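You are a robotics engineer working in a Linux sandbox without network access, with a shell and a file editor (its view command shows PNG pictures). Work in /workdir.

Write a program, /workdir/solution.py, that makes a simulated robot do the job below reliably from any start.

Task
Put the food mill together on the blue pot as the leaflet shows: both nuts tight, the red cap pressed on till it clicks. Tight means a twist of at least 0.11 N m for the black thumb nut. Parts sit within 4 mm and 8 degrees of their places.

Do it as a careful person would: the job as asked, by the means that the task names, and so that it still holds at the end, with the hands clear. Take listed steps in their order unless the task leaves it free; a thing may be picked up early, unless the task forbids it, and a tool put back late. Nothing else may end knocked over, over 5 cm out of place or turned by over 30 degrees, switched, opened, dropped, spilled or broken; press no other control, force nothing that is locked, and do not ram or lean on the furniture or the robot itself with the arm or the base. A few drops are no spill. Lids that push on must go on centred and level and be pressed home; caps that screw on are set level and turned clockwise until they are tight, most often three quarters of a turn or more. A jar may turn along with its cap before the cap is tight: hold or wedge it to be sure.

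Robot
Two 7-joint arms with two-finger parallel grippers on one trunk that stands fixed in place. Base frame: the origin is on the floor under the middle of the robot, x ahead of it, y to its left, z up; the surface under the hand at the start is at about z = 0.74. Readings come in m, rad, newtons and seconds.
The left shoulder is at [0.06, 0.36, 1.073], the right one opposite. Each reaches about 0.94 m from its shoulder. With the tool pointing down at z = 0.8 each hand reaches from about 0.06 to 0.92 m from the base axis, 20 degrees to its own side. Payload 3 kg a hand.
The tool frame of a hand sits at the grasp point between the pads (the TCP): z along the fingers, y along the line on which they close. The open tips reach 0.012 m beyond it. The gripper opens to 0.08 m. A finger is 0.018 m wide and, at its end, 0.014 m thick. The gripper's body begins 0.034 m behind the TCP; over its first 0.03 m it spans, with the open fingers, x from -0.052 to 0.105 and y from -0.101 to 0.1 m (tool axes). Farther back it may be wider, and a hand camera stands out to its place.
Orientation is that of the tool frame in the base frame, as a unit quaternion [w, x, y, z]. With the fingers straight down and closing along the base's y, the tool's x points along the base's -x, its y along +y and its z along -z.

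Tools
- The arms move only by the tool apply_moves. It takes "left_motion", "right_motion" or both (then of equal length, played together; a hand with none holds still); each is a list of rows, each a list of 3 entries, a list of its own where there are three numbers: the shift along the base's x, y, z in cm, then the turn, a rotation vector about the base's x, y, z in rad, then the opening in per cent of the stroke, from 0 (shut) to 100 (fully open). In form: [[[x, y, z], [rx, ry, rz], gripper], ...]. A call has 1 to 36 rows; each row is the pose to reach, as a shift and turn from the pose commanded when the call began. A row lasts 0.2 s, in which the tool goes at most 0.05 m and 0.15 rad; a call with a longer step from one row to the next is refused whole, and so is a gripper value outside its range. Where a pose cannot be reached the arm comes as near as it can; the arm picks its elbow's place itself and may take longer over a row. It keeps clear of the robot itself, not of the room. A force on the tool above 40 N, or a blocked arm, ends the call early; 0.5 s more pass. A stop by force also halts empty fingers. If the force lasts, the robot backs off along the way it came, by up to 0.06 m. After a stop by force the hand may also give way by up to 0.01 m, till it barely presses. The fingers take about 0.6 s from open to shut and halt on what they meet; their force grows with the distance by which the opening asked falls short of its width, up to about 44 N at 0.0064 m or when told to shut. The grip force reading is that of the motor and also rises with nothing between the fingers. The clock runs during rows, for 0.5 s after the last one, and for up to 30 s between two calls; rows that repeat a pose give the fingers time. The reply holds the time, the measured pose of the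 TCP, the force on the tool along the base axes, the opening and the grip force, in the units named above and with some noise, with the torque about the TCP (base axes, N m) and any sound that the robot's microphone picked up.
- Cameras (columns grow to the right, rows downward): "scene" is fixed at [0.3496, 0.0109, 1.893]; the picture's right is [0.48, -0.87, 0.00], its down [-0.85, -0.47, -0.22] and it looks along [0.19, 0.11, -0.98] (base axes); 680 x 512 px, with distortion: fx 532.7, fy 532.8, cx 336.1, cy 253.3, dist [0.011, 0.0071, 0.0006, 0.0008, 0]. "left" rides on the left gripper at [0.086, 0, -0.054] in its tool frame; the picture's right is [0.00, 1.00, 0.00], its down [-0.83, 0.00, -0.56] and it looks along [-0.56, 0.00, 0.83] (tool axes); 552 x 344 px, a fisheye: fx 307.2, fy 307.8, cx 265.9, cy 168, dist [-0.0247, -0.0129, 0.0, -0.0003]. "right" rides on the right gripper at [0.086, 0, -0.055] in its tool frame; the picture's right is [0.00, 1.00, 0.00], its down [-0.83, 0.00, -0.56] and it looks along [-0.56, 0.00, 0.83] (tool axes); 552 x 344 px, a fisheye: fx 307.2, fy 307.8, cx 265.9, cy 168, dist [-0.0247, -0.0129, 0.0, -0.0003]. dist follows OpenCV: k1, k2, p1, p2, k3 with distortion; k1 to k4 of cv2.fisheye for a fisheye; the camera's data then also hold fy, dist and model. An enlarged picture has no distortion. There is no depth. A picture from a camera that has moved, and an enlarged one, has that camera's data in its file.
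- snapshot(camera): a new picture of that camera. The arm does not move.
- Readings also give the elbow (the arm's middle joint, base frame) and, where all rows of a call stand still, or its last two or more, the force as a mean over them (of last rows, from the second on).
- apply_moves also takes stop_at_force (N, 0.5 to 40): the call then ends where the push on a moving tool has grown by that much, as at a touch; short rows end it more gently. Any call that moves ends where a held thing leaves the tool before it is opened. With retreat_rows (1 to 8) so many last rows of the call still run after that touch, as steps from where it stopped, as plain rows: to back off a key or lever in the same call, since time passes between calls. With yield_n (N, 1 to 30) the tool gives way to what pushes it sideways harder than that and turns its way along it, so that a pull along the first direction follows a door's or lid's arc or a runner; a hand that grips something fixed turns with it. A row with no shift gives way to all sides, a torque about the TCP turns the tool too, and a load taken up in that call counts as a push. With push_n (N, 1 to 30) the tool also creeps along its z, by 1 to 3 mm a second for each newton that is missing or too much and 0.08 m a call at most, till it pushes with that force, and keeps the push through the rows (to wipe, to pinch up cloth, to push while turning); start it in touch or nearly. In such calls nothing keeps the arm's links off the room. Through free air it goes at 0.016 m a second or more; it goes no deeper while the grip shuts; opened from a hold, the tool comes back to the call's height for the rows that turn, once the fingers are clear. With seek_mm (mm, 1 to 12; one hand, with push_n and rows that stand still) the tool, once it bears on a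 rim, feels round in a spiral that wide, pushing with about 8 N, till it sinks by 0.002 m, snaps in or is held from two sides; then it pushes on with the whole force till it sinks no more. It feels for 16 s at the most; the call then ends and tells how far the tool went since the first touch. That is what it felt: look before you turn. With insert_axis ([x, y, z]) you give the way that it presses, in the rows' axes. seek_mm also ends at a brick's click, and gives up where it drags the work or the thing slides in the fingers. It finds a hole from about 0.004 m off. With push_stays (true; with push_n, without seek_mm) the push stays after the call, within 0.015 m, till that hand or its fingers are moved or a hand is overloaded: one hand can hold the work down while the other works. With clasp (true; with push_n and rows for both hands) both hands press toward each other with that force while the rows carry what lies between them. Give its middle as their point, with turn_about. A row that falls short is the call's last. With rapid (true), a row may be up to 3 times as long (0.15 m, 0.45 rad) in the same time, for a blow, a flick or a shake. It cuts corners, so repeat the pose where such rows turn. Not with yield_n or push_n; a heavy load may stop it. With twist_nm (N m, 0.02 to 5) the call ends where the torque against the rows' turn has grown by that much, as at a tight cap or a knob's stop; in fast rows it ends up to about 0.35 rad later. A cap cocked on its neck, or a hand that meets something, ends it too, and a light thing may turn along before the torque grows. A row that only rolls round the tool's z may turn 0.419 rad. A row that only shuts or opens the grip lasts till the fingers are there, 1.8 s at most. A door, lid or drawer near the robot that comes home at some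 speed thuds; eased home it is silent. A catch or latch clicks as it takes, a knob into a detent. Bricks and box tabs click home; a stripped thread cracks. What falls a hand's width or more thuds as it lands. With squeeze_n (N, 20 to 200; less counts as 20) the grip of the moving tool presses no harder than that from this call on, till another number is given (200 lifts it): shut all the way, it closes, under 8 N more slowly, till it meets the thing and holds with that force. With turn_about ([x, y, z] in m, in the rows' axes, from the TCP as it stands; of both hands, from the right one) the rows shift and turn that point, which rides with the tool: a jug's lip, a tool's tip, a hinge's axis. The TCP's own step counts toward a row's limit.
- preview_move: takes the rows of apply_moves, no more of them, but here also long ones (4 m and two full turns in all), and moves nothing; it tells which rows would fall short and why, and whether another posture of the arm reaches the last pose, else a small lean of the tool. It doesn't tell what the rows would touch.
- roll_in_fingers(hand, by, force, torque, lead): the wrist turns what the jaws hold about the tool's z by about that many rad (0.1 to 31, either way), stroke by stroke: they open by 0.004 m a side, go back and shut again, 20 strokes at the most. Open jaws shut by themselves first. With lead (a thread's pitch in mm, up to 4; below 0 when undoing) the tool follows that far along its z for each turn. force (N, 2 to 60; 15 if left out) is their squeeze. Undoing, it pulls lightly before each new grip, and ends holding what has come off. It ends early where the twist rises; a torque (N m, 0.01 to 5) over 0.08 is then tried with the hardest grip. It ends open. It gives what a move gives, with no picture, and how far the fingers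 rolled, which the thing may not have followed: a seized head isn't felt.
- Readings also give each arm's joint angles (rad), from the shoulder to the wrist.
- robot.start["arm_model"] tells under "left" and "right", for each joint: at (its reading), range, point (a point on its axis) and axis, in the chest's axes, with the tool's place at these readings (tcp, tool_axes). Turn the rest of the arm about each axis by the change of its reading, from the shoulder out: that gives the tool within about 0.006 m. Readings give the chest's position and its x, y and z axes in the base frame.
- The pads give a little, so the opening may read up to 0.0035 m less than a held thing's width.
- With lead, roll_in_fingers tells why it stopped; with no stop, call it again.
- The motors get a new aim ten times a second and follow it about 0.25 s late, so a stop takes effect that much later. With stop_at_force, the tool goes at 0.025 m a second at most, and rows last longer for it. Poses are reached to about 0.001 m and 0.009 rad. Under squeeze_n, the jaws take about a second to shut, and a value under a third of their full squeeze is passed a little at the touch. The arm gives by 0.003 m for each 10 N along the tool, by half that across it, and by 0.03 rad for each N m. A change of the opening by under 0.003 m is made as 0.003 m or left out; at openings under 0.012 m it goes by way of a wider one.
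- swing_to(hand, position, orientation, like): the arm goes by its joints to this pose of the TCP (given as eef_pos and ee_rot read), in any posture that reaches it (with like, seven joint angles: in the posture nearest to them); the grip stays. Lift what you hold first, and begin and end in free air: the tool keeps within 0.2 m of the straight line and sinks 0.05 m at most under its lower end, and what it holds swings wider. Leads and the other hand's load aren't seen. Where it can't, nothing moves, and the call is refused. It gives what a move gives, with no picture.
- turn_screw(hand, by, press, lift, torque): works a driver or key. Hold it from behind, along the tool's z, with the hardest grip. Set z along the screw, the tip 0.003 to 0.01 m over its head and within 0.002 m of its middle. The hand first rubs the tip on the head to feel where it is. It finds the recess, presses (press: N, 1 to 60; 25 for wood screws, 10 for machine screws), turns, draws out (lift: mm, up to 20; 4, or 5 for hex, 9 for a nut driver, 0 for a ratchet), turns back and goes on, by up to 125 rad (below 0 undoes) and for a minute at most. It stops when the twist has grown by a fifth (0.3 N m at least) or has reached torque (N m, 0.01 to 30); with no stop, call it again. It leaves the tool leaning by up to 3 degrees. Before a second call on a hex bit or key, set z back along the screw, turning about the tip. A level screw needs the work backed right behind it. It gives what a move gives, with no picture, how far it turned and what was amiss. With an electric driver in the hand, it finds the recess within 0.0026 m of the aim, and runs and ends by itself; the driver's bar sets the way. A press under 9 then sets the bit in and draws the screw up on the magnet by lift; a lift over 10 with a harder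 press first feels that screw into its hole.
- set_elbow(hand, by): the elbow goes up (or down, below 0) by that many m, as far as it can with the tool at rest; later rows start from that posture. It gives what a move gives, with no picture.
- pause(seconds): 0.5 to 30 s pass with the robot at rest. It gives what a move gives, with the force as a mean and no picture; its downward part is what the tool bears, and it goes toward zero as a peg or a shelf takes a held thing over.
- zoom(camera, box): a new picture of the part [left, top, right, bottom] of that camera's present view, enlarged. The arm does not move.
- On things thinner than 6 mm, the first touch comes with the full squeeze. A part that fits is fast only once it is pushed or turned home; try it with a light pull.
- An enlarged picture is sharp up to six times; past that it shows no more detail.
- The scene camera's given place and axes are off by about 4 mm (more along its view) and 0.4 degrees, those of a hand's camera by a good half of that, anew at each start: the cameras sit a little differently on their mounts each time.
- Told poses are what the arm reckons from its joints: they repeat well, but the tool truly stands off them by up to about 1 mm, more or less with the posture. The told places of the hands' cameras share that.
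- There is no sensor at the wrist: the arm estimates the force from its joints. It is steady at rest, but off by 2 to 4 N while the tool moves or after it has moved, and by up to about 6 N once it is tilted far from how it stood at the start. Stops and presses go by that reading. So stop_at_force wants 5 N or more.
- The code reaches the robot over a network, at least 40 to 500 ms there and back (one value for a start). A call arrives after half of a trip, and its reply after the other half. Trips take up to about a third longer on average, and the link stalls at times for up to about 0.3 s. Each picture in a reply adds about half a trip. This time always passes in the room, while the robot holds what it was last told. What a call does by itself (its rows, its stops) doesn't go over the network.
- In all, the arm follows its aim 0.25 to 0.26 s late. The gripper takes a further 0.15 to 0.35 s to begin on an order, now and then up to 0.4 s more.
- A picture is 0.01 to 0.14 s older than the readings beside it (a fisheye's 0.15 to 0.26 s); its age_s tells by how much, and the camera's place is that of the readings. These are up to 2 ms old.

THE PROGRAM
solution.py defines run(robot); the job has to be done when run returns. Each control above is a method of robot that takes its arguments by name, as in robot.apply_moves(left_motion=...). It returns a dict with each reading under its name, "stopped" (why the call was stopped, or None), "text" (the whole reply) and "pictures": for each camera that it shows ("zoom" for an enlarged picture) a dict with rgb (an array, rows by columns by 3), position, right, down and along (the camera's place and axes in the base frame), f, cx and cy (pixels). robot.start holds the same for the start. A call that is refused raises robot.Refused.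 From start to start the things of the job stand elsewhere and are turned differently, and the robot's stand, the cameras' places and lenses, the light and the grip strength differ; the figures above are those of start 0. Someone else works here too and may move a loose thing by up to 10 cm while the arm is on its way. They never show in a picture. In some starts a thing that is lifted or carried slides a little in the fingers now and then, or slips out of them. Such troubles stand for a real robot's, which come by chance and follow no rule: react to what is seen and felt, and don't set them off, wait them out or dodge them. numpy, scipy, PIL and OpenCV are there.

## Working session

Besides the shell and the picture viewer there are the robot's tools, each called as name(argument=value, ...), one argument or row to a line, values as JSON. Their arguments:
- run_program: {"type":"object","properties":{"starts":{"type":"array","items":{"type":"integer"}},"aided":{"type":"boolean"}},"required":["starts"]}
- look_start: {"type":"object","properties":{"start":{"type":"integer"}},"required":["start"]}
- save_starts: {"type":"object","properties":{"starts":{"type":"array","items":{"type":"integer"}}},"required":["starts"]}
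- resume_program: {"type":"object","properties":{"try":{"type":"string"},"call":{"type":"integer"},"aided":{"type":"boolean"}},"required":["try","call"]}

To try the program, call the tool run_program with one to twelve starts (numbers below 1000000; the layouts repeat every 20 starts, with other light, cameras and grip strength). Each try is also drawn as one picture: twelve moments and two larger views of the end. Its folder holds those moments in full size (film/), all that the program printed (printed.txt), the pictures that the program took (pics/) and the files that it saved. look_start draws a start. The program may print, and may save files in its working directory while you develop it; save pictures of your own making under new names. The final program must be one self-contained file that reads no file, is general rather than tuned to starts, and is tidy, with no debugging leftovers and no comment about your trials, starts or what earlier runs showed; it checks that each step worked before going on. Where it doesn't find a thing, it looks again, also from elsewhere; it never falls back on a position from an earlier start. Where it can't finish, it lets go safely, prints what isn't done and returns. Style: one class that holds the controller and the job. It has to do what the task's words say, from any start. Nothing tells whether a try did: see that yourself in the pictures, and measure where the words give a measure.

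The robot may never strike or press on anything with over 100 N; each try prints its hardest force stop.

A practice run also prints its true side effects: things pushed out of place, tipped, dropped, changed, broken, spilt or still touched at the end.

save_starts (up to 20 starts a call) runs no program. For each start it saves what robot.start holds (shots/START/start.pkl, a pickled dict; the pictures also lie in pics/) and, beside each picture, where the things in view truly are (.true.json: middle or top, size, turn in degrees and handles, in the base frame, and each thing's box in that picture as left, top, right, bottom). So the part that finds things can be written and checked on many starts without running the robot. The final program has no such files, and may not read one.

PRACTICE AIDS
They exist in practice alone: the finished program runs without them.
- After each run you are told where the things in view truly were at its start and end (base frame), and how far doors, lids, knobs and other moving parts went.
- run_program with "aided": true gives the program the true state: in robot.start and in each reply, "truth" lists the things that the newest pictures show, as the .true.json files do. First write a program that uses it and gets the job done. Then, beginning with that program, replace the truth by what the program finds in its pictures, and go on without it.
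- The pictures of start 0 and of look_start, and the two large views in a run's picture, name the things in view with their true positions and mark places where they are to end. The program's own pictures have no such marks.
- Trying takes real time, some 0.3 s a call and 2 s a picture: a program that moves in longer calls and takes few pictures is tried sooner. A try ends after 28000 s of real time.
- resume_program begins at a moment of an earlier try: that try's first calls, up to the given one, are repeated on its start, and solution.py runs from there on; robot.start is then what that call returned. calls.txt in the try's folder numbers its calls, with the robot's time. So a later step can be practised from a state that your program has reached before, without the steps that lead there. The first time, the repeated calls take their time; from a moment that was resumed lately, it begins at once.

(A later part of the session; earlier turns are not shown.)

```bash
    def __init__(s, r): s.r = r; s.n = 0; s.truth = r.start.get('truth', []); s.start = r.start; s.Refused = r.Refused; s.t = 0
    def __getattr__(s, k):
        f = getattr(s.r, k)
        def g(**kw):
            r = f(**kw); s.n += 1; s.t = r.get('t', s.t)
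            if r.get('truth'): s.truth = r['truth']
            extra = [x for x in r['text'].split('\n') if not x.startswith(('left_', 'right_', 'chest', 't:', 'left joints', 'right joints', 'stops so', 'stopped in'))]
            if k not in ('zoom', 'snapshot'):
                h = kw.get('hand') or ('left' if 'left_motion' in kw else 'right')
                o = {a: b for a, b in kw.items() if 'motion' not in a}
                if o or extra or VERBOSE: log(f'    #{s.n} t={s.t} {h[0]}', np.array(r[h + '_eef_pos']) * 1000, 'w', r[h + '_gripper_width'], 'F', r[h + '_ft_force'], 'M', r[h + '_ft_torque'], o or '', ' | '.join(extra)[:300])
            return r
        return g
VERBOSE = False
_fit = fit; NF = [0]; CUR = {}
def overlay(part, at, view):
    im = view.rgb.copy(); im = (im * min(3.0, max(1.0, 110 / max(np.median(im), 1)))).clip(0, 255).astype(np.uint8); vis = visible(part, at, view)
    if vis.sum() < 1: return im
    px, n = project(part.edges[vis], at[None], view); off, c = nearest_edges(view, px[0], n[0], 2.5)
    for p, nn, o, cc in zip(px[0], n[0], off, c):
        t = nn[::-1] * [1, -1] * 2.0
        cv2.line(im, tuple(((p - t) * 16).astype(int)), tuple(((p + t) * 16).astype(int)), (0, 255, 0) if abs(o) < 1.3 and cc > 0.03 else (255, 0, 255), 1, cv2.LINE_AA, 4)
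    return im[::-1, ::-1]
def fit(part, start, views, spread, frame=None, tries=1500):
    t0 = time.process_time(); at, q = _fit(part, start, views, spread, frame, tries); NF[0] += 1
    k = ([k for k, v in SHAPES.items() if v is part] + ['fingers'])[0]; spy = CUR['spy']
    tr = [t for t in spy.truth if t['name'].split()[-1] == k and 'centre' in t]; e = ''
    if tr:
        mid = carry(at, part.middle); t = min(tr, key=lambda t: length(mid - t['centre']))
        e = f"err {(mid - t['centre']) * 1000} T.tilt {t['tilt']} T.yaw {t['yaw']}"
    log(f'  fit{NF[0]} #{spy.n} {k} q={q:.2f} at', at[:3, 3] * 1000, 'moved', (at - start)[:3, 3] * 1000, f'tilt {tilt_of(at) / DEG:.1f} yaw {yaw_of(at) / DEG:.1f}', e, f'{time.process_time() - t0:.1f}s')
    ims = [overlay(part, at, v) for v in views]; H = max(i.shape[0] for i in ims)
    cv2.imwrite(f'fit{NF[0]:03d}_{k}.jpg', np.hstack([np.pad(i, ((0, H - i.shape[0]), (0, 0), (0, 0))) for i in ims])[..., ::-1])
    return at, q
def traced(name):
    f = getattr(FoodMill, name)
    def g(self, *a, **k):
        log(f'{name} #{self.robot.n} t={self.robot.t} cpu={time.process_time():.0f}', *[x for x in a if isinstance(x, (str, float))])
        if name in ('install', 'tighten', 'press_cap', 'place'):
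            pickle.dump({k: v for k, v in vars(self).items() if k not in ('robot', 'reply')}, open(f'state_{self.robot.n + CUR.get("n0", 0)}_{name}.pkl', 'wb'))
        r = f(self, *a, **k)
        if name == 'survey': log('   ', {k: (v[:3, 3] * 1000).round().tolist() for k, v in self.at.items()}, len(self.free_spots))
        if name.startswith('plan') and r: log('   ->', r[0], 'pitch/yaw at pick', np.degrees(tool_angles(r[0], self.at[a[0]] @ r[1])[0]), round(np.degrees(tool_angles(r[0], self.at[a[0]] @ r[1])[1])), 'goal', round(np.degrees(r[2])) if np.isscalar(r[2]) else (r[2][:3, 3] * 1000, round(tilt_of(r[2]) / DEG)))
        return r
    setattr(FoodMill, name, g)
for _n in ('survey', 'install', 'pick', 'place', 'set_down', 'plan_fitting', 'plan_transfer', 'tighten', 'press_cap', 'recover', 'release'):
    if hasattr(FoodMill, _n): traced(_n)
def run(robot):
    spy = CUR['spy'] = Spy(robot); t0 = time.time()
    try:
        dev_main(spy)
    except Exception:
        print(traceback.format_exc()[-1500:])
    print(f'end t={spy.t} calls={spy.n} cpu={time.process_time():.0f} real={time.time() - t0:.0f}')
def resumed(spy, path):
    m = FoodMill.__new__(FoodMill); m.robot, m.reply = spy, spy.start; vars(m).update(pickle.load(open(path, 'rb')))
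    CUR['n0'] = int(os.path.basename(path).split('_')[1]); m.reply = spy.pause(seconds=0.5); return m
def dev_main(spy): FoodMill(spy).assemble()
E
cat > build.sh <<'E'
#!/bin/bash
# ./build.sh -> final; ./build.sh dev [extra.py] -> with logging hooks
cd /workdir
if [ "$1" = dev ]; then cat src/*.py dev/hooks.py $2 > solution.py; else cat src/*.py > solution.py; fi
python3 -m py_compile solution.py && wc -l solution.py
E
chmod +x build.sh; ./build.sh dev
cat > dev/t12.py <<'E'
from v import *
for f in sorted(glob.glob('/workdir/src/[45]*.py')): exec(compile(open(f).read(),f,'exec'),globals())
for s in map(int,sys.argv[1:]):
    D=load(s); m=FoodMill.__new__(FoodMill); m.at={}; m.false_leads=[]; m.load=None
    shots=[(p,tool(p)@FIX[s,p['hand']]@MOUNT) for k,p in D.items() if k.startswith('survey')]
    M=table_map(shots,(0.2,-0.62),(1.02,0.8))
    for n in ("leaflet", "hopper", "pot", "bar", "crank", "disc", "cap", "nut 1", "nut 2","paddle", "sleeve", "bush"): m.note_best_match(M,n)
    m.free_spots=free_spots(M,[at[:2,3] for n,at in m.at.items() if n!='leaflet'],[])
    print(s,{n:round(min(length((carry(at,shape_of(n).middle)-t['centre'])[:2]) for t in D['things'] if kind(t)==kind_of(n))*1000) for n,at in m.at.items() if n not in('leaflet','bush')},'bush' in m.at,len(m.free_spots),max(r for _,r in m.free_spots))
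    for n in STEPS:
        t0=time.time(); p=m.plan_fitting(n); via=''
        if not p:
            h,g,rest=m.plan_transfer(n); via=f'via {h} {rest[:2,3]} lean {length(tool_angles(h,m.at[n]@g)[0])/DEG:.0f}'; m.at[n]=levelled(rest); p=m.plan_fitting(n)
        h,g,y=p; a=tool_angles(h,m.at[n]@g); m.at[n]=m.seat(n,y); b=tool_angles(h,m.at[n]@g)
        print('   ',n,via,h,'pick lean %.0f yaw %.0f place lean %.0f yaw %.0f'%(length(a[0])/DEG,a[1]/DEG,length(b[0])/DEG,b[1]/DEG),round(time.time()-t0,1))
E
cd dev; python3 t12.py 3 11 14 12
```

```text
1215 solution.py
3 {'hopper': 1, 'pot': 1, 'bar': 2, 'crank': 1, 'disc': 1, 'cap': 2, 'nut 1': 0, 'nut 2': 1, 'paddle': 1, 'sleeve': 0} True 144 0.06393799
    hopper  left pick lean 33 yaw -52 place lean 33 yaw -60 0.1
    disc  right pick lean 0 yaw 45 place lean 0 yaw 90 0.2
    paddle  right pick lean 0 yaw 89 place lean 0 yaw 30 0.9
    sleeve  right pick lean 0 yaw 60 place lean 0 yaw 75 0.2
    bar  right pick lean 0 yaw 99 place lean 0 yaw 60 0.0
    nut 1  right pick lean 0 yaw 135 place lean 0 yaw 90 0.2
    nut 2  right pick lean 0 yaw 45 place lean 0 yaw 75 0.9
    crank  right pick lean 0 yaw 156 place lean 0 yaw 150 0.0
    cap  right pick lean 0 yaw 45 place lean 0 yaw 75 0.1
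11 {'hopper': 1, 'pot': 1, 'bar': 1, 'crank': 2, 'disc': 3, 'cap': 0, 'nut 1': 3, 'nut 2': 2, 'paddle': 1, 'sleeve': 2} True 154 0.0875752
    hopper  left pick lean 33 yaw -30 place lean 33 yaw -53 0.1
    disc via right [0.56 0.22] lean 0 left pick lean 0 yaw -15 place lean 0 yaw -60 2.6
    paddle  left pick lean 17 yaw 67 place lean 12 yaw 14 0.4
    sleeve  left pick lean 22 yaw 60 place lean 22 yaw -60 0.7
    bar  left pick lean 0 yaw -99 place lean 0 yaw -113 0.0
    nut 1  left pick lean 0 yaw -75 place lean 0 yaw -45 0.5
    nut 2  left pick lean 0 yaw -75 place lean 0 yaw -60 0.5
    crank via right [0.56 0.24] lean 0 left pick lean 0 yaw 30 place lean 0 yaw -23 0.1
    cap  left pick lean 12 yaw -60 place lean 12 yaw -60 0.3
14 {'hopper': 2, 'pot': 1, 'bar': 1, 'crank': 2, 'disc': 1, 'cap': 1, 'nut 1': 2, 'nut 2': 2, 'paddle': 2, 'sleeve': 1} True 152 0.07159379
    hopper  left pick lean 33 yaw -27 place lean 33 yaw -3 0.2
    disc  right pick lean 0 yaw 75 place lean 0 yaw 90 0.6
    paddle  left pick lean 19 yaw -170 place lean 0 yaw -146 0.3
    sleeve  right pick lean 12 yaw 45 place lean 12 yaw 90 0.1
    bar  left pick lean 0 yaw -76 place lean 0 yaw -123 0.0
    nut 1  left pick lean 0 yaw -60 place lean 0 yaw -60 0.6
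    nut 2  right pick lean 0 yaw 105 place lean 0 yaw 90 0.8
    crank  left pick lean 0 yaw -73 place lean 0 yaw -33 0.0
    cap  left pick lean 0 yaw -105 place lean 0 yaw -60 0.3
12 {'hopper': 0, 'pot': 1, 'bar': 1, 'crank': 2, 'disc': 1, 'cap': 2, 'nut 1': 2, 'nut 2': 3, 'paddle': 1, 'sleeve': 3} True 131 0.086
    hopper  left pick lean 33 yaw -2 place lean 33 yaw -87 0.2
    disc  left pick lean 0 yaw -105 place lean 0 yaw -60 0.5
    paddle  left pick lean 21 yaw -200 place lean 12 yaw -10 0.8
    sleeve  right pick lean 12 yaw 60 place lean 12 yaw 60 0.3
    bar  left pick lean 0 yaw 76 place lean 0 yaw -87 0.0
    nut 1  left pick lean 0 yaw 15 place lean 0 yaw -45 1.4
    nut 2  left pick lean 0 yaw -75 place lean 0 yaw -60 0.7
    crank  left pick lean 0 yaw -116 place lean 0 yaw 3 0.0
    cap  left pick lean 0 yaw -105 place lean 0 yaw -60 0.2
```

```bash
cd /workdir && cat build.sh && wc -l src/* dev/hooks.py && cat src/10_geometry.py src/20_models.py
```

```text
#!/bin/bash
# ./build.sh -> final; ./build.sh dev [extra.py] -> with logging hooks
cd /workdir
if [ "$1" = dev ]; then cat src/*.py dev/hooks.py $2 > solution.py; else cat src/*.py > solution.py; fi
python3 -m py_compile solution.py && wc -l solution.py
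   84 src/10_geometry.py
  196 src/20_models.py
  183 src/30_vision.py
  113 src/35_survey.py
   55 src/40_arms.py
  516 src/50_job.py
   68 dev/hooks.py
 1215 total
"""Put the food mill together on the blue pot, in the order of the leaflet.

Every part is found by fitting a wire model of it to the edges in the hand
cameras' pictures: on the table, again in the fingers, and once more in its
place. Poses are 4 x 4 matrices in the base frame; lengths are in metres.
"""
from types import SimpleNamespace

import cv2
import numpy as np
from scipy.spatial.transform import Rotation

MM = 0.001
DEG = np.pi / 180
UP = np.array([0.0, 0.0, 1.0])
TOOL_DOWN = np.diag([-1.0, 1.0, -1.0, 1.0])


# ---------------------------------------------------------------- geometry

def pose(position=(0, 0, 0), turn=(0, 0, 0)):
    """The pose at a position, turned by a rotation vector."""
    matrix = np.eye(4)
    matrix[:3, :3] = Rotation.from_rotvec(turn).as_matrix()
    matrix[:3, 3] = position
    return matrix


def shift(x=0.0, y=0.0, z=0.0):
    return pose((x, y, z))


def spin(angle):
    return pose(turn=(0, 0, angle))


def pitch(angle):
    return pose(turn=(0, angle, 0))


def inverse(matrix):
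    return np.linalg.inv(matrix)


def carry(matrix, points):
    return np.asarray(points) @ matrix[:3, :3].T + matrix[:3, 3]


def rotvec(matrix):
    return Rotation.from_matrix(matrix[:3, :3]).as_rotvec()


def wrap(angle, period=2 * np.pi):
    return (angle + period / 2) % period - period / 2


def length(vector):
    return np.linalg.norm(vector, axis=-1)


def tilt_of(matrix):
    return np.arccos(np.clip(matrix[2, 2], -1, 1))


def swing_and_yaw(matrix):
    """Split an orientation into a turn about the vertical and the lean that follows it."""
    axis = np.cross(UP, matrix[:3, 2])
    lean = axis / max(length(axis), 1e-9) * tilt_of(matrix)
    level = pose(turn=-lean) @ matrix
    return lean, np.arctan2(level[1, 0], level[0, 0])


def yaw_of(matrix):
    return swing_and_yaw(matrix)[1]


def levelled(matrix):
    return pose(matrix[:3, 3], (0, 0, yaw_of(matrix)))


def apart(a, b):
    """Horizontal distance between two poses."""
    return length(a[:2, 3] - b[:2, 3])


# ------------------------------------------------------------------ shapes
# Shapes are written in millimetres, with z up from the part's foot. An edge
# sample holds a point, the edge's direction and, for the outline of a round
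# wall, its signed radius (the point then lies on the axis).

def curve(points):
    points = np.asarray(points, float)
    along = np.diff(points, axis=0)
    middle = (points[1:] + points[:-1]) / 2
    return np.c_[middle * MM, along / length(along)[:, None], np.zeros(len(along))]


def line(a, b, count):
    return curve(np.linspace(a, b, count + 1))


def circle(radius, z, count, x=0.0):
    angle = np.linspace(0, 2 * np.pi, count, endpoint=False)
    cos, sin, zero = np.cos(angle), np.sin(angle), np.zeros(count)
    return np.c_[(x + radius * cos) * MM, radius * sin * MM, zero + z * MM, -sin, cos, zero, zero]


def wall(radius, z0, z1, count, x=0.0):
    axis = line((x, 0, z0), (x, 0, z1), count)
    return np.vstack([axis + [0, 0, 0, 0, 0, 0, side * radius * MM] for side in (-1, 1)])


def rectangle(x0, x1, half, z, along, across):
    """A level rectangle, left open at its corners."""
    return np.vstack([line((x0 + 1, y, z), (x1 - 1, y, z), along) for y in (-half, half)]
                     + [line((x, 1 - half, z), (x, half - 1, z), across) for x in (x0, x1)])


def twofold(edges):
    return np.vstack([edges, edges * [-1, -1, 1, -1, -1, 1, 1]])


def ring(z0, z1, outer, inner=-99.0, x=0.0):
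    """A round solid; a radius may be a pair, for its lower and its upper end."""
    return "ring", np.r_[z0, z1, np.broadcast_to(outer, 2), np.broadcast_to(inner, 2), x] * MM


def box(x0, x1, y0, y1, z0, z1):
    return "box", np.array([[x0, y0, z0], [x1, y1, z1]]) * MM


def blades(radius, high, low):
    """Two blades, each winding down from one height to the other over a third of a turn."""
    return "blades", np.array([radius, high, low]) * MM


def gap(solids, points):
    """How far points lie outside a set of solids (below zero inside)."""
    nearest = np.full(points.shape[:-1], np.inf)
    for form, size in solids:
        if form == "box":
            outside = np.maximum(size[0] - points, points - size[1]).max(-1)
        elif form == "blades":
            radius = np.hypot(points[..., 0], points[..., 1])
            turn = wrap(np.arctan2(points[..., 1], points[..., 0]) - 60 * DEG, np.pi) / (60 * DEG)
            above = points[..., 2] - np.interp(turn, (-1, 1), size[1:])
            outside = np.maximum.reduce([radius - size[0], (np.abs(turn) - 1) * radius, np.abs(above + MM) - MM])
        else:
            z0, z1, outer0, outer1, inner0, inner1, x = size
            z = points[..., 2]
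            part = np.clip((z - z0) / (z1 - z0), 0, 1)
            radius = np.hypot(points[..., 0] - x, points[..., 1])
            outside = np.maximum.reduce([z0 - z, z - z1, radius - outer0 - part * (outer1 - outer0),
                                         inner0 + part * (inner1 - inner0) - radius])
        nearest = np.minimum(nearest, outside)
    return nearest


def skin(solids, step):
    """Points spread over the surfaces of solids."""
    def steps(low, high):
        return np.linspace(low, high, int(np.ceil((high - low) / step)) + 1)

    clouds = []
    for form, size in solids:
        if form == "box":
            grid = np.stack(np.meshgrid(*map(steps, size[0], size[1])), -1).reshape(-1, 3)
            clouds.append(grid[gap([(form, size)], grid) > -1e-6])
            continue
        if form == "blades":
            radius, turn = (grid.ravel() for grid in np.meshgrid(steps(0, size[0]), np.linspace(0, 120 * DEG, 25)))
            blade = np.c_[radius * np.cos(turn), radius * np.sin(turn), np.interp(turn, (0, 120 * DEG), size[1:])]
            clouds += [blade, blade * [-1, -1, 1]]
            continue
        z0, z1, outer0, outer1, inner0, inner1, x = size
        for z in steps(z0, z1):
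            outer, inner = (np.interp(z, (z0, z1), ends) for ends in ((outer0, outer1), (inner0, inner1)))
            for radius in steps(max(inner, 0), outer) if z == z1 else [outer]:
                angle = steps(0, 2 * np.pi * radius) / max(radius, 1e-9)
                clouds.append(np.c_[x + radius * np.cos(angle), radius * np.sin(angle), np.full(len(angle), z)])
    return np.vstack(clouds)


def shape(edges, solids, period=0.0, step=4 * MM):
    """Edges to fit, and solids that hide them and take up room.

    The shape looks the same after a turn by period about z (0: after any turn).
    """
    cloud = skin(solids, step)
    low, high = cloud.min(0), cloud.max(0)
    middle = (low + high) / 2
    return SimpleNamespace(edges=np.vstack(edges), groups=edges, solids=solids, cloud=cloud, period=period,
                           middle=middle, height=high[2], radius=length(cloud - middle).max())


def blade_edges():
    turn = np.linspace(0, 120 * DEG, 25)
    rim = np.c_[45.2 * np.cos(turn), 45.2 * np.sin(turn), np.linspace(22.0, 2.2, 25)]
    spokes = [line(end * [0.3, 0.3, 1], end, 10) for end in (rim[0], rim[-1])]
    return [twofold(edge) for edge in [curve(rim)] + spokes]


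def knurl(z):
    turn = np.linspace(0, 2 * np.pi, 73)
    radius = 11.35 + 0.43 * np.cos(12 * turn)
    return curve(np.c_[radius * np.cos(turn), radius * np.sin(turn), np.full(73, z)])


SHAPES = {
    "pot": shape(
        [circle(75, 80, 72), circle(72, 80, 72), wall(75, 10, 76, 10)],
        [ring(0, 80, 75, 72), ring(0, 3, 75)]),
    "hopper": shape(
        [circle(86.6, 60.2, 72), circle(83.5, 60.2, 72), circle(43.1, 3, 36),
         twofold(line((112, -12, 59.6), (112, 12, 59.6), 6)),
         twofold(np.vstack([line((90, y, 59.6), (110, y, 59.6), 5) for y in (-13.8, 13.8)])),
         twofold(wall(3, 62, 79, 6, x=98.1))],
        [ring(3, 60, (53, 86.6), (50, 83.5)), ring(0, 3, 53, 43.1), ring(20, 23, 80, 62),
         box(86, 111.8, -13.6, 13.6, 50, 59.6), box(-111.8, -86, -13.6, 13.6, 50, 59.6),
         ring(60, 81, 3, x=98.1), ring(60, 81, 3, x=-98.1)], np.pi),
    "disc": shape(
        [circle(48.5, 3, 72), circle(9, 18, 28), circle(3.45, 18, 20), wall(9, 6, 17, 4)],
        [ring(0, 3, 48.5), ring(3, 18, 9, 3.45)]),
    "paddle": shape(
        blade_edges() + [circle(12.5, 24, 24), wall(12.5, 14, 23, 3), wall(5, 26, 61, 14), wall(3, 75, 84, 6),
                         circle(2, 86.2, 10),
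                         twofold(np.vstack([line((3.55, y, 63), (3.55, y, 72), 4) for y in (-3.55, 3.55)]))],
        [ring(0, 13, 3), ring(13, 24, 12.5), ring(24, 62, 5), box(-3.55, 3.55, -3.55, 3.55, 62, 74),
         ring(74, 86, 3), blades(45, 21.8, 2)], np.pi),
    "sleeve": shape(
        [circle(10, 28, 36), circle(5.5, 28, 24), wall(10, 2, 26, 10), circle(10, 0, 24), circle(5.5, 0, 16)],
        [ring(0, 28, 10, 5.5)]),
    "bar": shape(
        [rectangle(-112, 112, 11, 8, 44, 6), circle(5.55, 8, 20), twofold(circle(3.5, 8, 14, x=98.1))],
        [box(-112, 112, -11, 11, 0, 8)], np.pi),
    "nut": shape(
        [knurl(16), circle(3.3, 16, 20), wall(11.9, 5, 15, 8), knurl(4.5)[::2],
         circle(8, 0, 28), wall(8, 0.5, 4, 2), circle(3.3, 0, 20)],
        [ring(4.5, 16, 11.2, 3.3), ring(0, 4.5, 8, 3.3)], 30 * DEG),
    "crank": shape(
        [rectangle(-9.75, 9.75, 9.75, 12, 7, 7), rectangle(-4, 4, 4, 12, 5, 5),
         rectangle(-9.75, 9.75, 9.75, 0.4, 5, 5),
         np.vstack([line((12, y, 7.2), (58, y, 7.2), 12) for y in (-7.75, 7.75)]),
         np.vstack([line((12, y, 1.6), (58, y, 1.6), 8) for y in (-7.75, 7.75)]),
         wall(11.85, 28, 41, 6, x=55.7), circle(11.5, 43.3, 24, x=55.7)],
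        [box(-9.75, 9.75, -9.75, 9.75, 0, 12), box(9.75, 64, -7.7, 7.7, 1.6, 7.2),
         ring(7, 26, (5, 11.5), x=55.7), ring(26, 43.3, 11.4, x=55.7), ring(43.3, 46, (11, 7), x=55.7)], 2 * np.pi),
    "cap": shape(
        [circle(10, 14.8, 36), wall(10, 1, 14, 8), circle(10, 0, 28)],
        [ring(0, 14.8, 10), ring(14.8, 18, (10, 2))]),
    "bush": shape(
        [circle(9, 16, 28), circle(3.5, 16, 20)],
        [ring(0, 16, 9, 3.5)]),
    "leaflet": shape(
        [line((1, -205, 2), (1, 205, 2), 30)] + [line((6, y, 6), (62, y, 86), 20) for y in (-210, 210)],
        [box(0.7 * z, 0.7 * z + 12, -210, 210, z, z + 12) for z in range(0, 265, 12)], 2 * np.pi, 12 * MM),
}


def finger_shape(opening):
    """The edges of both finger tips in the tool frame, to find the camera's mount by."""
    ends = [((8.0, 1.5, 10.4), (8.05, 8.7, 10.5)), ((8.3, 9.9, 10.3), (8.3, 13.6, 10.3)),
            ((8.9, 9.45, 9.6), (9.1, 9.35, -5.0)), ((8.95, 1.7, -5.4), (9.05, 8.6, -5.5)),
            ((-8.15, 0.7, -5.6), (-8.0, 7.2, -5.85)), ((8.0, 8.0, -5.9), (-7.4, 8.0, -5.9)),
            ((8.85, 14.3, 9.2), (8.9, 14.4, -5.0))]
    edges = np.vstack([line(a, b, int(length(np.subtract(a, b)))) for a, b in ends]) + [0, opening / 2, 0, 0, 0, 0, 0]
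    edges = np.vstack([edges, edges * [1, -1, 1, 1, -1, 1, 1]])
    return SimpleNamespace(edges=edges, solids=[], cloud=edges[:, :3], middle=np.zeros(3), radius=0.01)


def finger_solids(opening):
    inner, solids = opening / MM / 2, []
    for y0, y1, z0, z1 in ((0, 15, -6.5, 12), (8, 21, -15, -6.5), (12, 27, -26, -15), (10, 27, -34, -26)):
        solids += [box(-9.5, 9.5, inner + y0, inner + y1, z0, z1), box(-9.5, 9.5, -inner - y1, -inner - y0, z0, z1)]
    return solids


HAND_BODY = [box(-40, 40, -108, 108, -125, -34), box(-58, 111, -34, 34, -125, -34), ring(-260, -100, 60)]
HAND_CORNERS = np.array([(x, side * y, -34) for x, y in ((-52, 28), (105, 28), (-34, 102), (34, 102))
                         for side in (-1, 1)]) * MM
```

```bash
cd /workdir && cat src/30_vision.py src/35_survey.py src/40_arms.py
```

```text
# ------------------------------------------------------------------ vision
# A view holds a picture, the camera's pose (x right, y down, z along), its
# lens, and what may stand in the way: pairs of solids and their pose.

def told_camera(picture):
    axes = np.array([picture["right"], picture["down"], picture["along"]]).T
    return pose(picture["position"], Rotation.from_matrix(axes).as_rotvec())


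def make_view(picture, camera, blockers=()):
    tone = np.log(picture["rgb"].astype(np.float32) + 20)
    return SimpleNamespace(rgb=picture["rgb"], tone=tone, camera=camera, f=picture["f"],
                           centre=np.array([picture["cx"], picture["cy"]]), blockers=list(blockers), fields={})


def fisheye_pixels(lens, points):
    """Pixels of points given in a hand camera's frame."""
    off_axis = np.hypot(points[..., 0], points[..., 1]) + 1e-12
    angle = np.arctan2(off_axis, points[..., 2])
    scale = angle * np.polyval(list(lens["dist"][::-1]) + [1], angle ** 2) / off_axis
    return np.stack([lens["f"] * scale * points[..., 0] + lens["cx"],
                     lens["fy"] * scale * points[..., 1] + lens["cy"]], -1)


def edge_field(tone, faint=0.02):
    """Edge direction as a doubled angle; its size goes toward 1 on a clear edge."""
    tone = cv2.GaussianBlur(tone, (0, 0), 1.0)
    gx, gy = (cv2.Sobel(tone, cv2.CV_32F, *order, scale=0.125) for order in ((1, 0), (0, 1)))
    xx, yy, xy = (gx * gx).mean(-1), (gy * gy).mean(-1), (gx * gy).mean(-1)
    return np.stack([xx - yy, 2 * xy], -1) / (xx + yy + faint ** 2)[..., None]


def project(edges, poses, view):
    """Pixels and normals of edge samples, for each of several poses."""
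    local = (inverse(view.camera) @ poses).astype(np.float32 if len(poses) > 9 else float)
    turn, edges = local[:, :3, :3].transpose(0, 2, 1), edges.astype(local.dtype)
    points = edges[:, :3] @ turn + local[:, None, :3, 3]
    along = edges[:, 3:6] @ turn
    across = np.cross(along, points)
    walls = edges[:, 6] != 0
    if walls.any():
        radius, side = edges[walls, 6], across[:, walls]
        points[:, walls] += side * (radius / np.sqrt(np.maximum((side ** 2).sum(-1) - radius ** 2, 1e-6)))[..., None]
        across[:, walls] = np.cross(along[:, walls], points[:, walls])
    pixels = points[..., :2] / np.maximum(points[..., 2:], 1e-3) * view.f + view.centre.astype(local.dtype)
    return pixels, across[..., :2] / (np.hypot(across[..., :1], across[..., 1:2]) + 1e-12)


def visible(part, at, view):
    """Which edge samples are in the picture and not hidden."""
    eye = view.camera[:3, 3]
    points, along = carry(at, part.edges[:, :3]), part.edges[:, 3:6] @ at[:3, :3].T
    side = np.cross(along, points - eye)
    squarely = length(side) / length(points - eye)
    points = points + side / (length(side)[:, None] + 1e-9) * part.edges[:, 6:] * 1.06
    toward = (eye - points) / length(eye - points)[:, None]
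    steps = np.r_[np.arange(0.7, 12, 1.0), np.arange(12, 60, 2.0), np.arange(60, 200, 3.0)] * MM
    rays = points[:, None] + toward[:, None] * steps[:, None]
    seen = (squarely > 0.2) & (gap(part.solids, carry(inverse(at), rays)).min(1) > -0.1 * MM)
    rays = rays[:, steps < length(eye - points).max()].astype(np.float32)
    for solids, place in view.blockers:
        seen[seen] = gap(solids, carry(inverse(place), rays[seen])).min(1, initial=1.0) > -0.1 * MM
    pixels = project(part.edges, at[None], view)[0][0]
    return seen & (pixels > 3).all(1) & (pixels < np.array(view.rgb.shape[1::-1]) - 4).all(1)


def moved(poses, steps, frame):
    """Poses after small steps (shift, turn) along the axes of a frame and about its origin."""
    change = np.tile(np.eye(4), (len(steps), 1, 1))
    change[:, :3, :3] = Rotation.from_rotvec(steps[:, 3:]).as_matrix()
    change[:, :3, 3] = steps[:, :3]
    return frame @ change @ inverse(frame) @ poses


def agreement(edges, poses, view, grain):
    """Summed agreement of edge samples with the picture at a grain in metres, per pose."""
    distance = length(poses[0, :3, 3] - view.camera[:3, 3])
    shrink = 2 ** max(0, round(2 * np.log2(grain * view.f / distance)) / 2)
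    if shrink not in view.fields:
        small = cv2.resize(view.tone, None, fx=1 / shrink, fy=1 / shrink, interpolation=cv2.INTER_AREA)
        view.fields[shrink] = np.pad(edge_field(small), ((1, 1), (1, 1), (0, 0)))
    field, sums = view.fields[shrink], []
    for start in range(0, len(poses), 2000):
        pixels, normals = project(edges, poses[start:start + 2000], view)
        index = np.clip((pixels + 0.5) / shrink + 1, 0, np.array(field.shape[1::-1]) - 1).astype(np.int32)
        found = field.reshape(-1, 2)[index[..., 1] * field.shape[1] + index[..., 0]]
        nx, ny = normals[..., 0], normals[..., 1]
        match = np.maximum(found[..., 0] * (nx * nx - ny * ny) + found[..., 1] * 2 * nx * ny, 0)
        sums.append((match ** 3).sum(1))
    return np.concatenate(sums)


def search(part, start, views, spread, frame, tries):
    """The best step from a pose within a spread, by breeding from coarse to fine."""
    random = np.random.default_rng(0)
    lever = np.r_[1, 1, 1, np.full(3, length(carry(inverse(frame) @ start, part.cloud)).max())]
    grain = np.clip((spread * lever).max() / 6, 0.2 * MM, part.radius / 18)
    steps = random.uniform(-1, 1, (tries, 6)) * spread
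    steps[0] = 0
    best = steps[0]
    for generation in range(9):
        if generation % 3 == 0:
            loose = generation == 0 and spread[3:].max() > 20 * DEG
            seen = [visible(part, moved(start, best[None], frame)[0], view) | loose for view in views]
        poses = moved(start, steps, frame)
        thin = 1 + len(steps) // 5000
        score = sum(agreement(part.edges[shown][::thin], poses, view, grain) for view, shown in zip(views, seen))
        parents = steps[np.argsort(-score)[:max(12, len(steps) // (20 if generation < 2 else 10))]]
        best = parents[0]
        count = max(300, len(steps) // 2)
        jitter = random.normal(size=(count, 6)) * np.minimum(grain * 1.2 / lever, spread / 2)
        steps = np.vstack([parents, np.clip(parents[random.integers(len(parents), size=count)] + jitter, -spread, spread)])
        if generation >= 2:
            grain = max(grain * 0.72, 0.12 * MM)
    return best


def nearest_edges(view, pixels, normals, reach):
    """Along each normal, the offset of the likeliest edge and its contrast."""
    offsets = np.arange(-reach - 1.5, reach + 1.6, 0.5)
    profile = 0
    for slide in (-2, -1, 0, 1, 2):
        spots = (pixels + slide * normals[:, ::-1] * [1, -1])[:, None] + offsets[:, None] * normals[:, None]
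        spots = spots.astype(np.float32)
        profile = profile + cv2.remap(view.rgb.astype(np.float32), spots[..., 0], spots[..., 1], cv2.INTER_LINEAR,
                                      borderMode=cv2.BORDER_REPLICATE) / 5
    slope = length(profile[:, 4:] - profile[:, :-4])
    contrast = slope / length(profile[:, 4:] + profile[:, :-4] + 40) * 2
    offsets = offsets[3:-3]
    before, here, after = slope[:, :-2], slope[:, 1:-1], slope[:, 2:]
    peaks = (here >= before) & (here > after)
    merit = peaks * np.minimum(contrast[:, 1:-1], 0.15) * np.exp(-(offsets / reach) ** 2)
    row, pick = np.arange(len(pixels)), merit.argmax(1)
    bend = np.minimum((before - 2 * here + after)[row, pick], -1e-6)
    return offsets[pick] + 0.25 * (before - after)[row, pick] / bend, (peaks * contrast[:, 1:-1])[row, pick]


def fit(part, start, views, spread, frame=None, tries=1500):
    """Fit a part's pose to views; returns it with the share of its edges that were found.

    The spread bounds the shift and turn from start, along the axes of the frame
    (by default the base's axes, at the part's middle).
    """
    spread = np.maximum(np.asarray(spread, float), 1e-7)
    frame = pose(carry(start, part.middle)) if frame is None else frame
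    step = search(part, start, views, spread, frame, tries) if tries else np.zeros(6)
    probes = np.vstack([np.zeros(6), np.eye(6) * 1e-5])
    found = []
    for turn, reach in enumerate((5, 4, 3, 2.5, 2.5, 2.5)):
        poses = moved(start, step + probes, frame)
        if turn in (0, 3):
            seen = [part.edges[visible(part, poses[0], view)] for view in views]
        normal, target, found = np.diag(spread ** -2), -step / spread ** 2, []
        for view, edges in zip(views, seen):
            if len(edges) < 8:
                continue
            pixels, normals = project(edges, poses, view)
            offset, contrast = nearest_edges(view, pixels[0], normals[0], reach)
            slope = ((pixels[1:] - pixels[0]) * normals[0]).sum(-1).T / 1e-5
            weight = contrast ** 2 / (contrast ** 2 + 0.05 ** 2) / (1 + (offset / (0.3 * reach)) ** 2) ** 2 / 4
            normal = normal + slope.T @ (slope * weight[:, None])
            target = target + slope.T @ (weight * offset)
            found.extend((np.abs(offset) < 1.3) & (contrast > 0.03))
        step = step + np.linalg.solve(normal, target)
    return moved(start, step[None], frame)[0], (np.mean(found) if len(found) >= 20 else 0.0)



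def looks_like(kind, at, view):
    """Tell the small round parts apart by their colour."""
    if kind not in ("nut", "cap", "sleeve"):
        return True
    part = SHAPES[kind]
    points = carry(inverse(view.camera), carry(at, part.middle))
    middle, size = points[:2] / points[2] * view.f + view.centre, 10 * MM / points[2] * view.f
    rows, columns = np.indices(view.rgb.shape[:2])[:, ::4, ::4]
    radius, colours = np.hypot(columns - middle[0], rows - middle[1]) / size, view.rgb[::4, ::4]
    if not (radius < 0.8).any():
        return False
    own, around = (np.median(colours[zone], 0) + 1.0 for zone in (radius < 0.8, radius > 1.7))
    red, dark = own[0] > 1.9 * own[1], own[1] < 0.62 * around[1]
    return {"cap": red, "nut": dark and not red, "sleeve": not red and own[2] > 0.62 * around[2]}[kind]


# --------------------------------------------------------------- table map
# Wide pictures are laid flat on planes at several heights and averaged. What
# truly lies at a height agrees between the pictures; prints and shadows fade.

TABLE = 0.74
BOARD = 8 * MM
CELL = 2 * MM
BINS = 8
TINTS = {"nut": (-0.33, -0.33, -0.33), "cap": (1.0, -1.0, 0.0), "sleeve": (-0.5, 0.0, 1.5)}


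def table_map(shots, low, high):
    """Edge directions and tints of a region; shots are pairs of a picture and its camera."""
    x, y = np.meshgrid(np.arange(low[0], high[0], CELL), np.arange(low[1], high[1], CELL))
    grid = np.stack([x, y, np.full(x.shape, TABLE)], -1)
    angles = np.arange(BINS) * 2 * np.pi / BINS
    sheets = []
    for picture, camera in shots:
        pixels = fisheye_pixels(picture, carry(inverse(camera), grid)).astype(np.float32)
        clear = (picture["rgb"].shape[1] - 2, picture["cy"] + 0.22 * picture["f"])
        valid = (pixels > 1).all(-1) & (pixels < clear).all(-1)
        valid &= length(grid[..., :2] - camera[:2, 3]) < camera[2, 3] - TABLE
        sharp = 0.4 * CELL * picture["f"] / (camera[2, 3] - TABLE)
        rgb = cv2.remap(cv2.GaussianBlur(picture["rgb"], (0, 0), sharp), pixels[..., 0], pixels[..., 1],
                        cv2.INTER_LINEAR, borderMode=cv2.BORDER_REPLICATE)
        tone = np.log(rgb.astype(np.float32) + 8)
        edges = np.maximum(edge_field(tone) @ np.float32([np.cos(angles), np.sin(angles)]), 0) ** 3
        tints = (tone - np.log(cv2.medianBlur(rgb, 31).astype(np.float32) + 8)) @ np.float32([*TINTS.values()]).T
        layers = np.dstack([edges, np.clip(tints, 0, 1), np.ones(x.shape)]) * valid[..., None] * 255
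        sheets.append((layers.astype(np.uint8), camera[:3, 3]))
    return SimpleNamespace(sheets=sheets, low=np.array(low), size=x.shape, planes={})


def plane(table, height):
    """The averaged layers at a height over the table."""
    key = round(height / (4 * MM))
    if key not in table.planes:
        total = 0
        for layers, eye in table.sheets:
            scale = 1 - key * 4 * MM / (eye[2] - TABLE)
            warp = np.c_[np.eye(2) * scale, (eye[:2] - table.low) / CELL * (1 - scale)]
            total = total + cv2.warpAffine(layers, warp, table.size[::-1]).astype(np.uint16)
        mean = total[..., :-1] * np.float32(255) / (total[..., -1:] + np.float32(150))
        table.planes[key] = np.ascontiguousarray(mean.astype(np.uint8).transpose(2, 0, 1))
    return table.planes[key]


def peaks(table, score, count):
    """Places of the highest peaks of a score map, with their cells."""
    rows, columns = np.nonzero((score == cv2.dilate(score, np.ones((15, 15), np.uint8))) & (score > 0))
    order = np.argsort(-score[rows, columns])[:count]
    return [(table.low + CELL * np.array([columns[i], rows[i]]), (rows[i], columns[i])) for i in order]


def rest_poses(kind):
    """The ways in which a part commonly stands, relative to the table under it."""
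    if kind == "leaflet":
        return [spin(turn) for turn in np.arange(-30, 31, 1.0) * DEG]
    part = SHAPES[kind]
    stances = [shift(z=z) for z in (0, BOARD)]
    if kind == "paddle":
        stances += [shift(z=11 * MM)] + [
            pose((0, 0, z * MM), side * lean * DEG * np.array([np.cos(axis * DEG), np.sin(axis * DEG), 0]))
            for lean, axis, z in ((12, 118, 2), (19, 97, 6), (24, 107, 6)) for side in (-1, 1)]
    step = (7 if kind == "paddle" else 5) * MM / part.radius
    return [spin(turn) @ stance for turn in np.arange(0, part.period or step, step) for stance in stances]


def outline_matches(table, kind, count=6):
    """The likeliest poses of a part, each with its score; every stretch of its outline counts."""
    edges = SHAPES[kind].edges
    edges = edges[(edges[:, 6] == 0) & (np.abs(edges[:, 5]) < 0.9) & (edges[:, 2] > 0.5 * MM)]
    edges = edges[np.linspace(0, len(edges) - 1, 72).astype(int)]
    stances = rest_poses(kind)
    rows, columns = table.size
    best, which = np.zeros(table.size, np.float32), np.zeros(table.size, int)
    for number, stance in enumerate(stances):
        points, along = carry(stance, edges[:, :3]), edges[:, 3:6] @ stance[:3, :3].T
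        bins = np.round((np.arctan2(along[:, 1], along[:, 0]) / np.pi + 0.5) * BINS).astype(int) % BINS
        sums = np.full((8, rows, columns), 40, np.uint16)
        for i, (x, y) in enumerate(np.round(points[:, :2] / CELL).astype(int)):
            if abs(x) < columns and abs(y) < rows:
                source = plane(table, points[i, 2])[bins[i], max(y, 0):rows + min(y, 0), max(x, 0):columns + min(x, 0)]
                sums[i // 9, max(-y, 0):rows + min(-y, 0), max(-x, 0):columns + min(-x, 0)] += source
        product = sums.prod(0, dtype=np.float32)
        which[product > best] = number
        best = np.maximum(best, product)
    score = best ** (1 / 8) / (255 * 9)
    return [(score[cell], shift(*place, TABLE) @ stances[which[cell]]) for place, cell in peaks(table, score, count)]


def tint_matches(table, kind, count=25):
    """The likeliest places of a small part, each with its score."""
    height = BOARD / 2 + 0.7 * SHAPES[kind].height
    layer = plane(table, height)[BINS + list(TINTS).index(kind)].astype(np.float32) / 255
    around = np.max([np.roll(cv2.blur(layer, (5, 5)), (round(11 * np.cos(turn)), round(11 * np.sin(turn))), (0, 1))
                     for turn in np.arange(12) * 30 * DEG], 0)
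    score = cv2.GaussianBlur(layer, (0, 0), 2.5) - 0.6 * around
    return [(score[cell], shift(*place, TABLE + BOARD / 2)) for place, cell in peaks(table, score, count)]


def free_spots(table, places, earlier):
    """Flat, empty spots amid the things, each with the radius of its room."""
    outline = np.array([*places, *(spot for spot, _ in earlier)])
    inside = np.zeros(table.size, np.uint8)
    cv2.fillConvexPoly(inside, cv2.convexHull(((outline - table.low) / CELL).astype(np.int32)), 1)
    busy = np.maximum(plane(table, 0)[:BINS].max(0), plane(table, BOARD)[:BINS].max(0)) > 60
    room = cv2.distanceTransform((~busy).astype(np.uint8), cv2.DIST_L2, 5) * CELL * inside
    rows, columns = np.nonzero(room[::10, ::10] > 25 * MM)
    return [(table.low + CELL * 10 * np.array([column, row]), room[10 * row, 10 * column])
            for row, column in zip(rows, columns)]


# -------------------------------------------------------------------- arms

SIDES = {"left": 1, "right": -1}
SHOULDERS = {hand: np.array([0.06, 0.36 * side, 1.073]) for hand, side in SIDES.items()}
PARKS = {hand: shift(0.36, 0.63 * side, 1.06) @ TOOL_DOWN for hand, side in SIDES.items()}
WIDE_OPEN = 0.08
ROLL_RANGE = 140 * DEG


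def azimuth(hand, point):
    return np.arctan2(*(point[:2] - SHOULDERS[hand][:2])[::-1])


def easy_yaw(hand, point):
    """The tool's yaw in the middle of the wrist's range."""
    return azimuth(hand, point) - SIDES[hand] * 45 * DEG


def tool_angles(hand, tool):
    """The tool's lean, and its yaw counted the way that the wrist can turn."""
    lean, yaw = swing_and_yaw(tool @ TOOL_DOWN)
    middle = easy_yaw(hand, tool[:3, 3])
    return lean, middle + wrap(yaw - middle)


def wrist_of(hand, tool):
    flange = tool[:3, 3] - 0.207 * tool[:3, 2]
    inward = SHOULDERS[hand] - flange
    inward -= tool[:3, 2] * (inward @ tool[:3, 2])
    return flange + 0.088 * inward / length(inward)


def strain(hand, tool):
    """How awkward a pose is for an arm; infinite where the arm can't take it."""
    lean, yaw = tool_angles(hand, tool)
    roll = abs(yaw - easy_yaw(hand, tool[:3, 3])) / ROLL_RANGE
    stretch = length(wrist_of(hand, tool) - SHOULDERS[hand])
    if not 0.2 < stretch < 0.705 or roll > 1 or length(lean) > 50 * DEG or tool[1, 3] * SIDES[hand] < -0.3:
        return np.inf
    return roll ** 2 / 2 + (length(lean) / (35 * DEG)) ** 2 + max(0, stretch - 0.67) / 0.04


def leg(hand, start, end, step=45 * MM):
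    """The poses of a straight move, one for each row."""
    (lean0, yaw0), (lean1, yaw1) = tool_angles(hand, start), tool_angles(hand, end)
    way, turn = (end - start)[:3, 3], np.hypot(yaw1 - yaw0, length(lean1 - lean0))
    count = int(np.ceil(max(length(way) / step, turn / 0.13, 1)))
    return [pose(start[:3, 3] + part * way, lean0 + part * (lean1 - lean0))
            @ spin(yaw0 + part * (yaw1 - yaw0)) @ TOOL_DOWN for part in np.arange(1, count + 1) / count]


def at_height(tool, height):
    return shift(z=height - tool[2, 3]) @ tool
```

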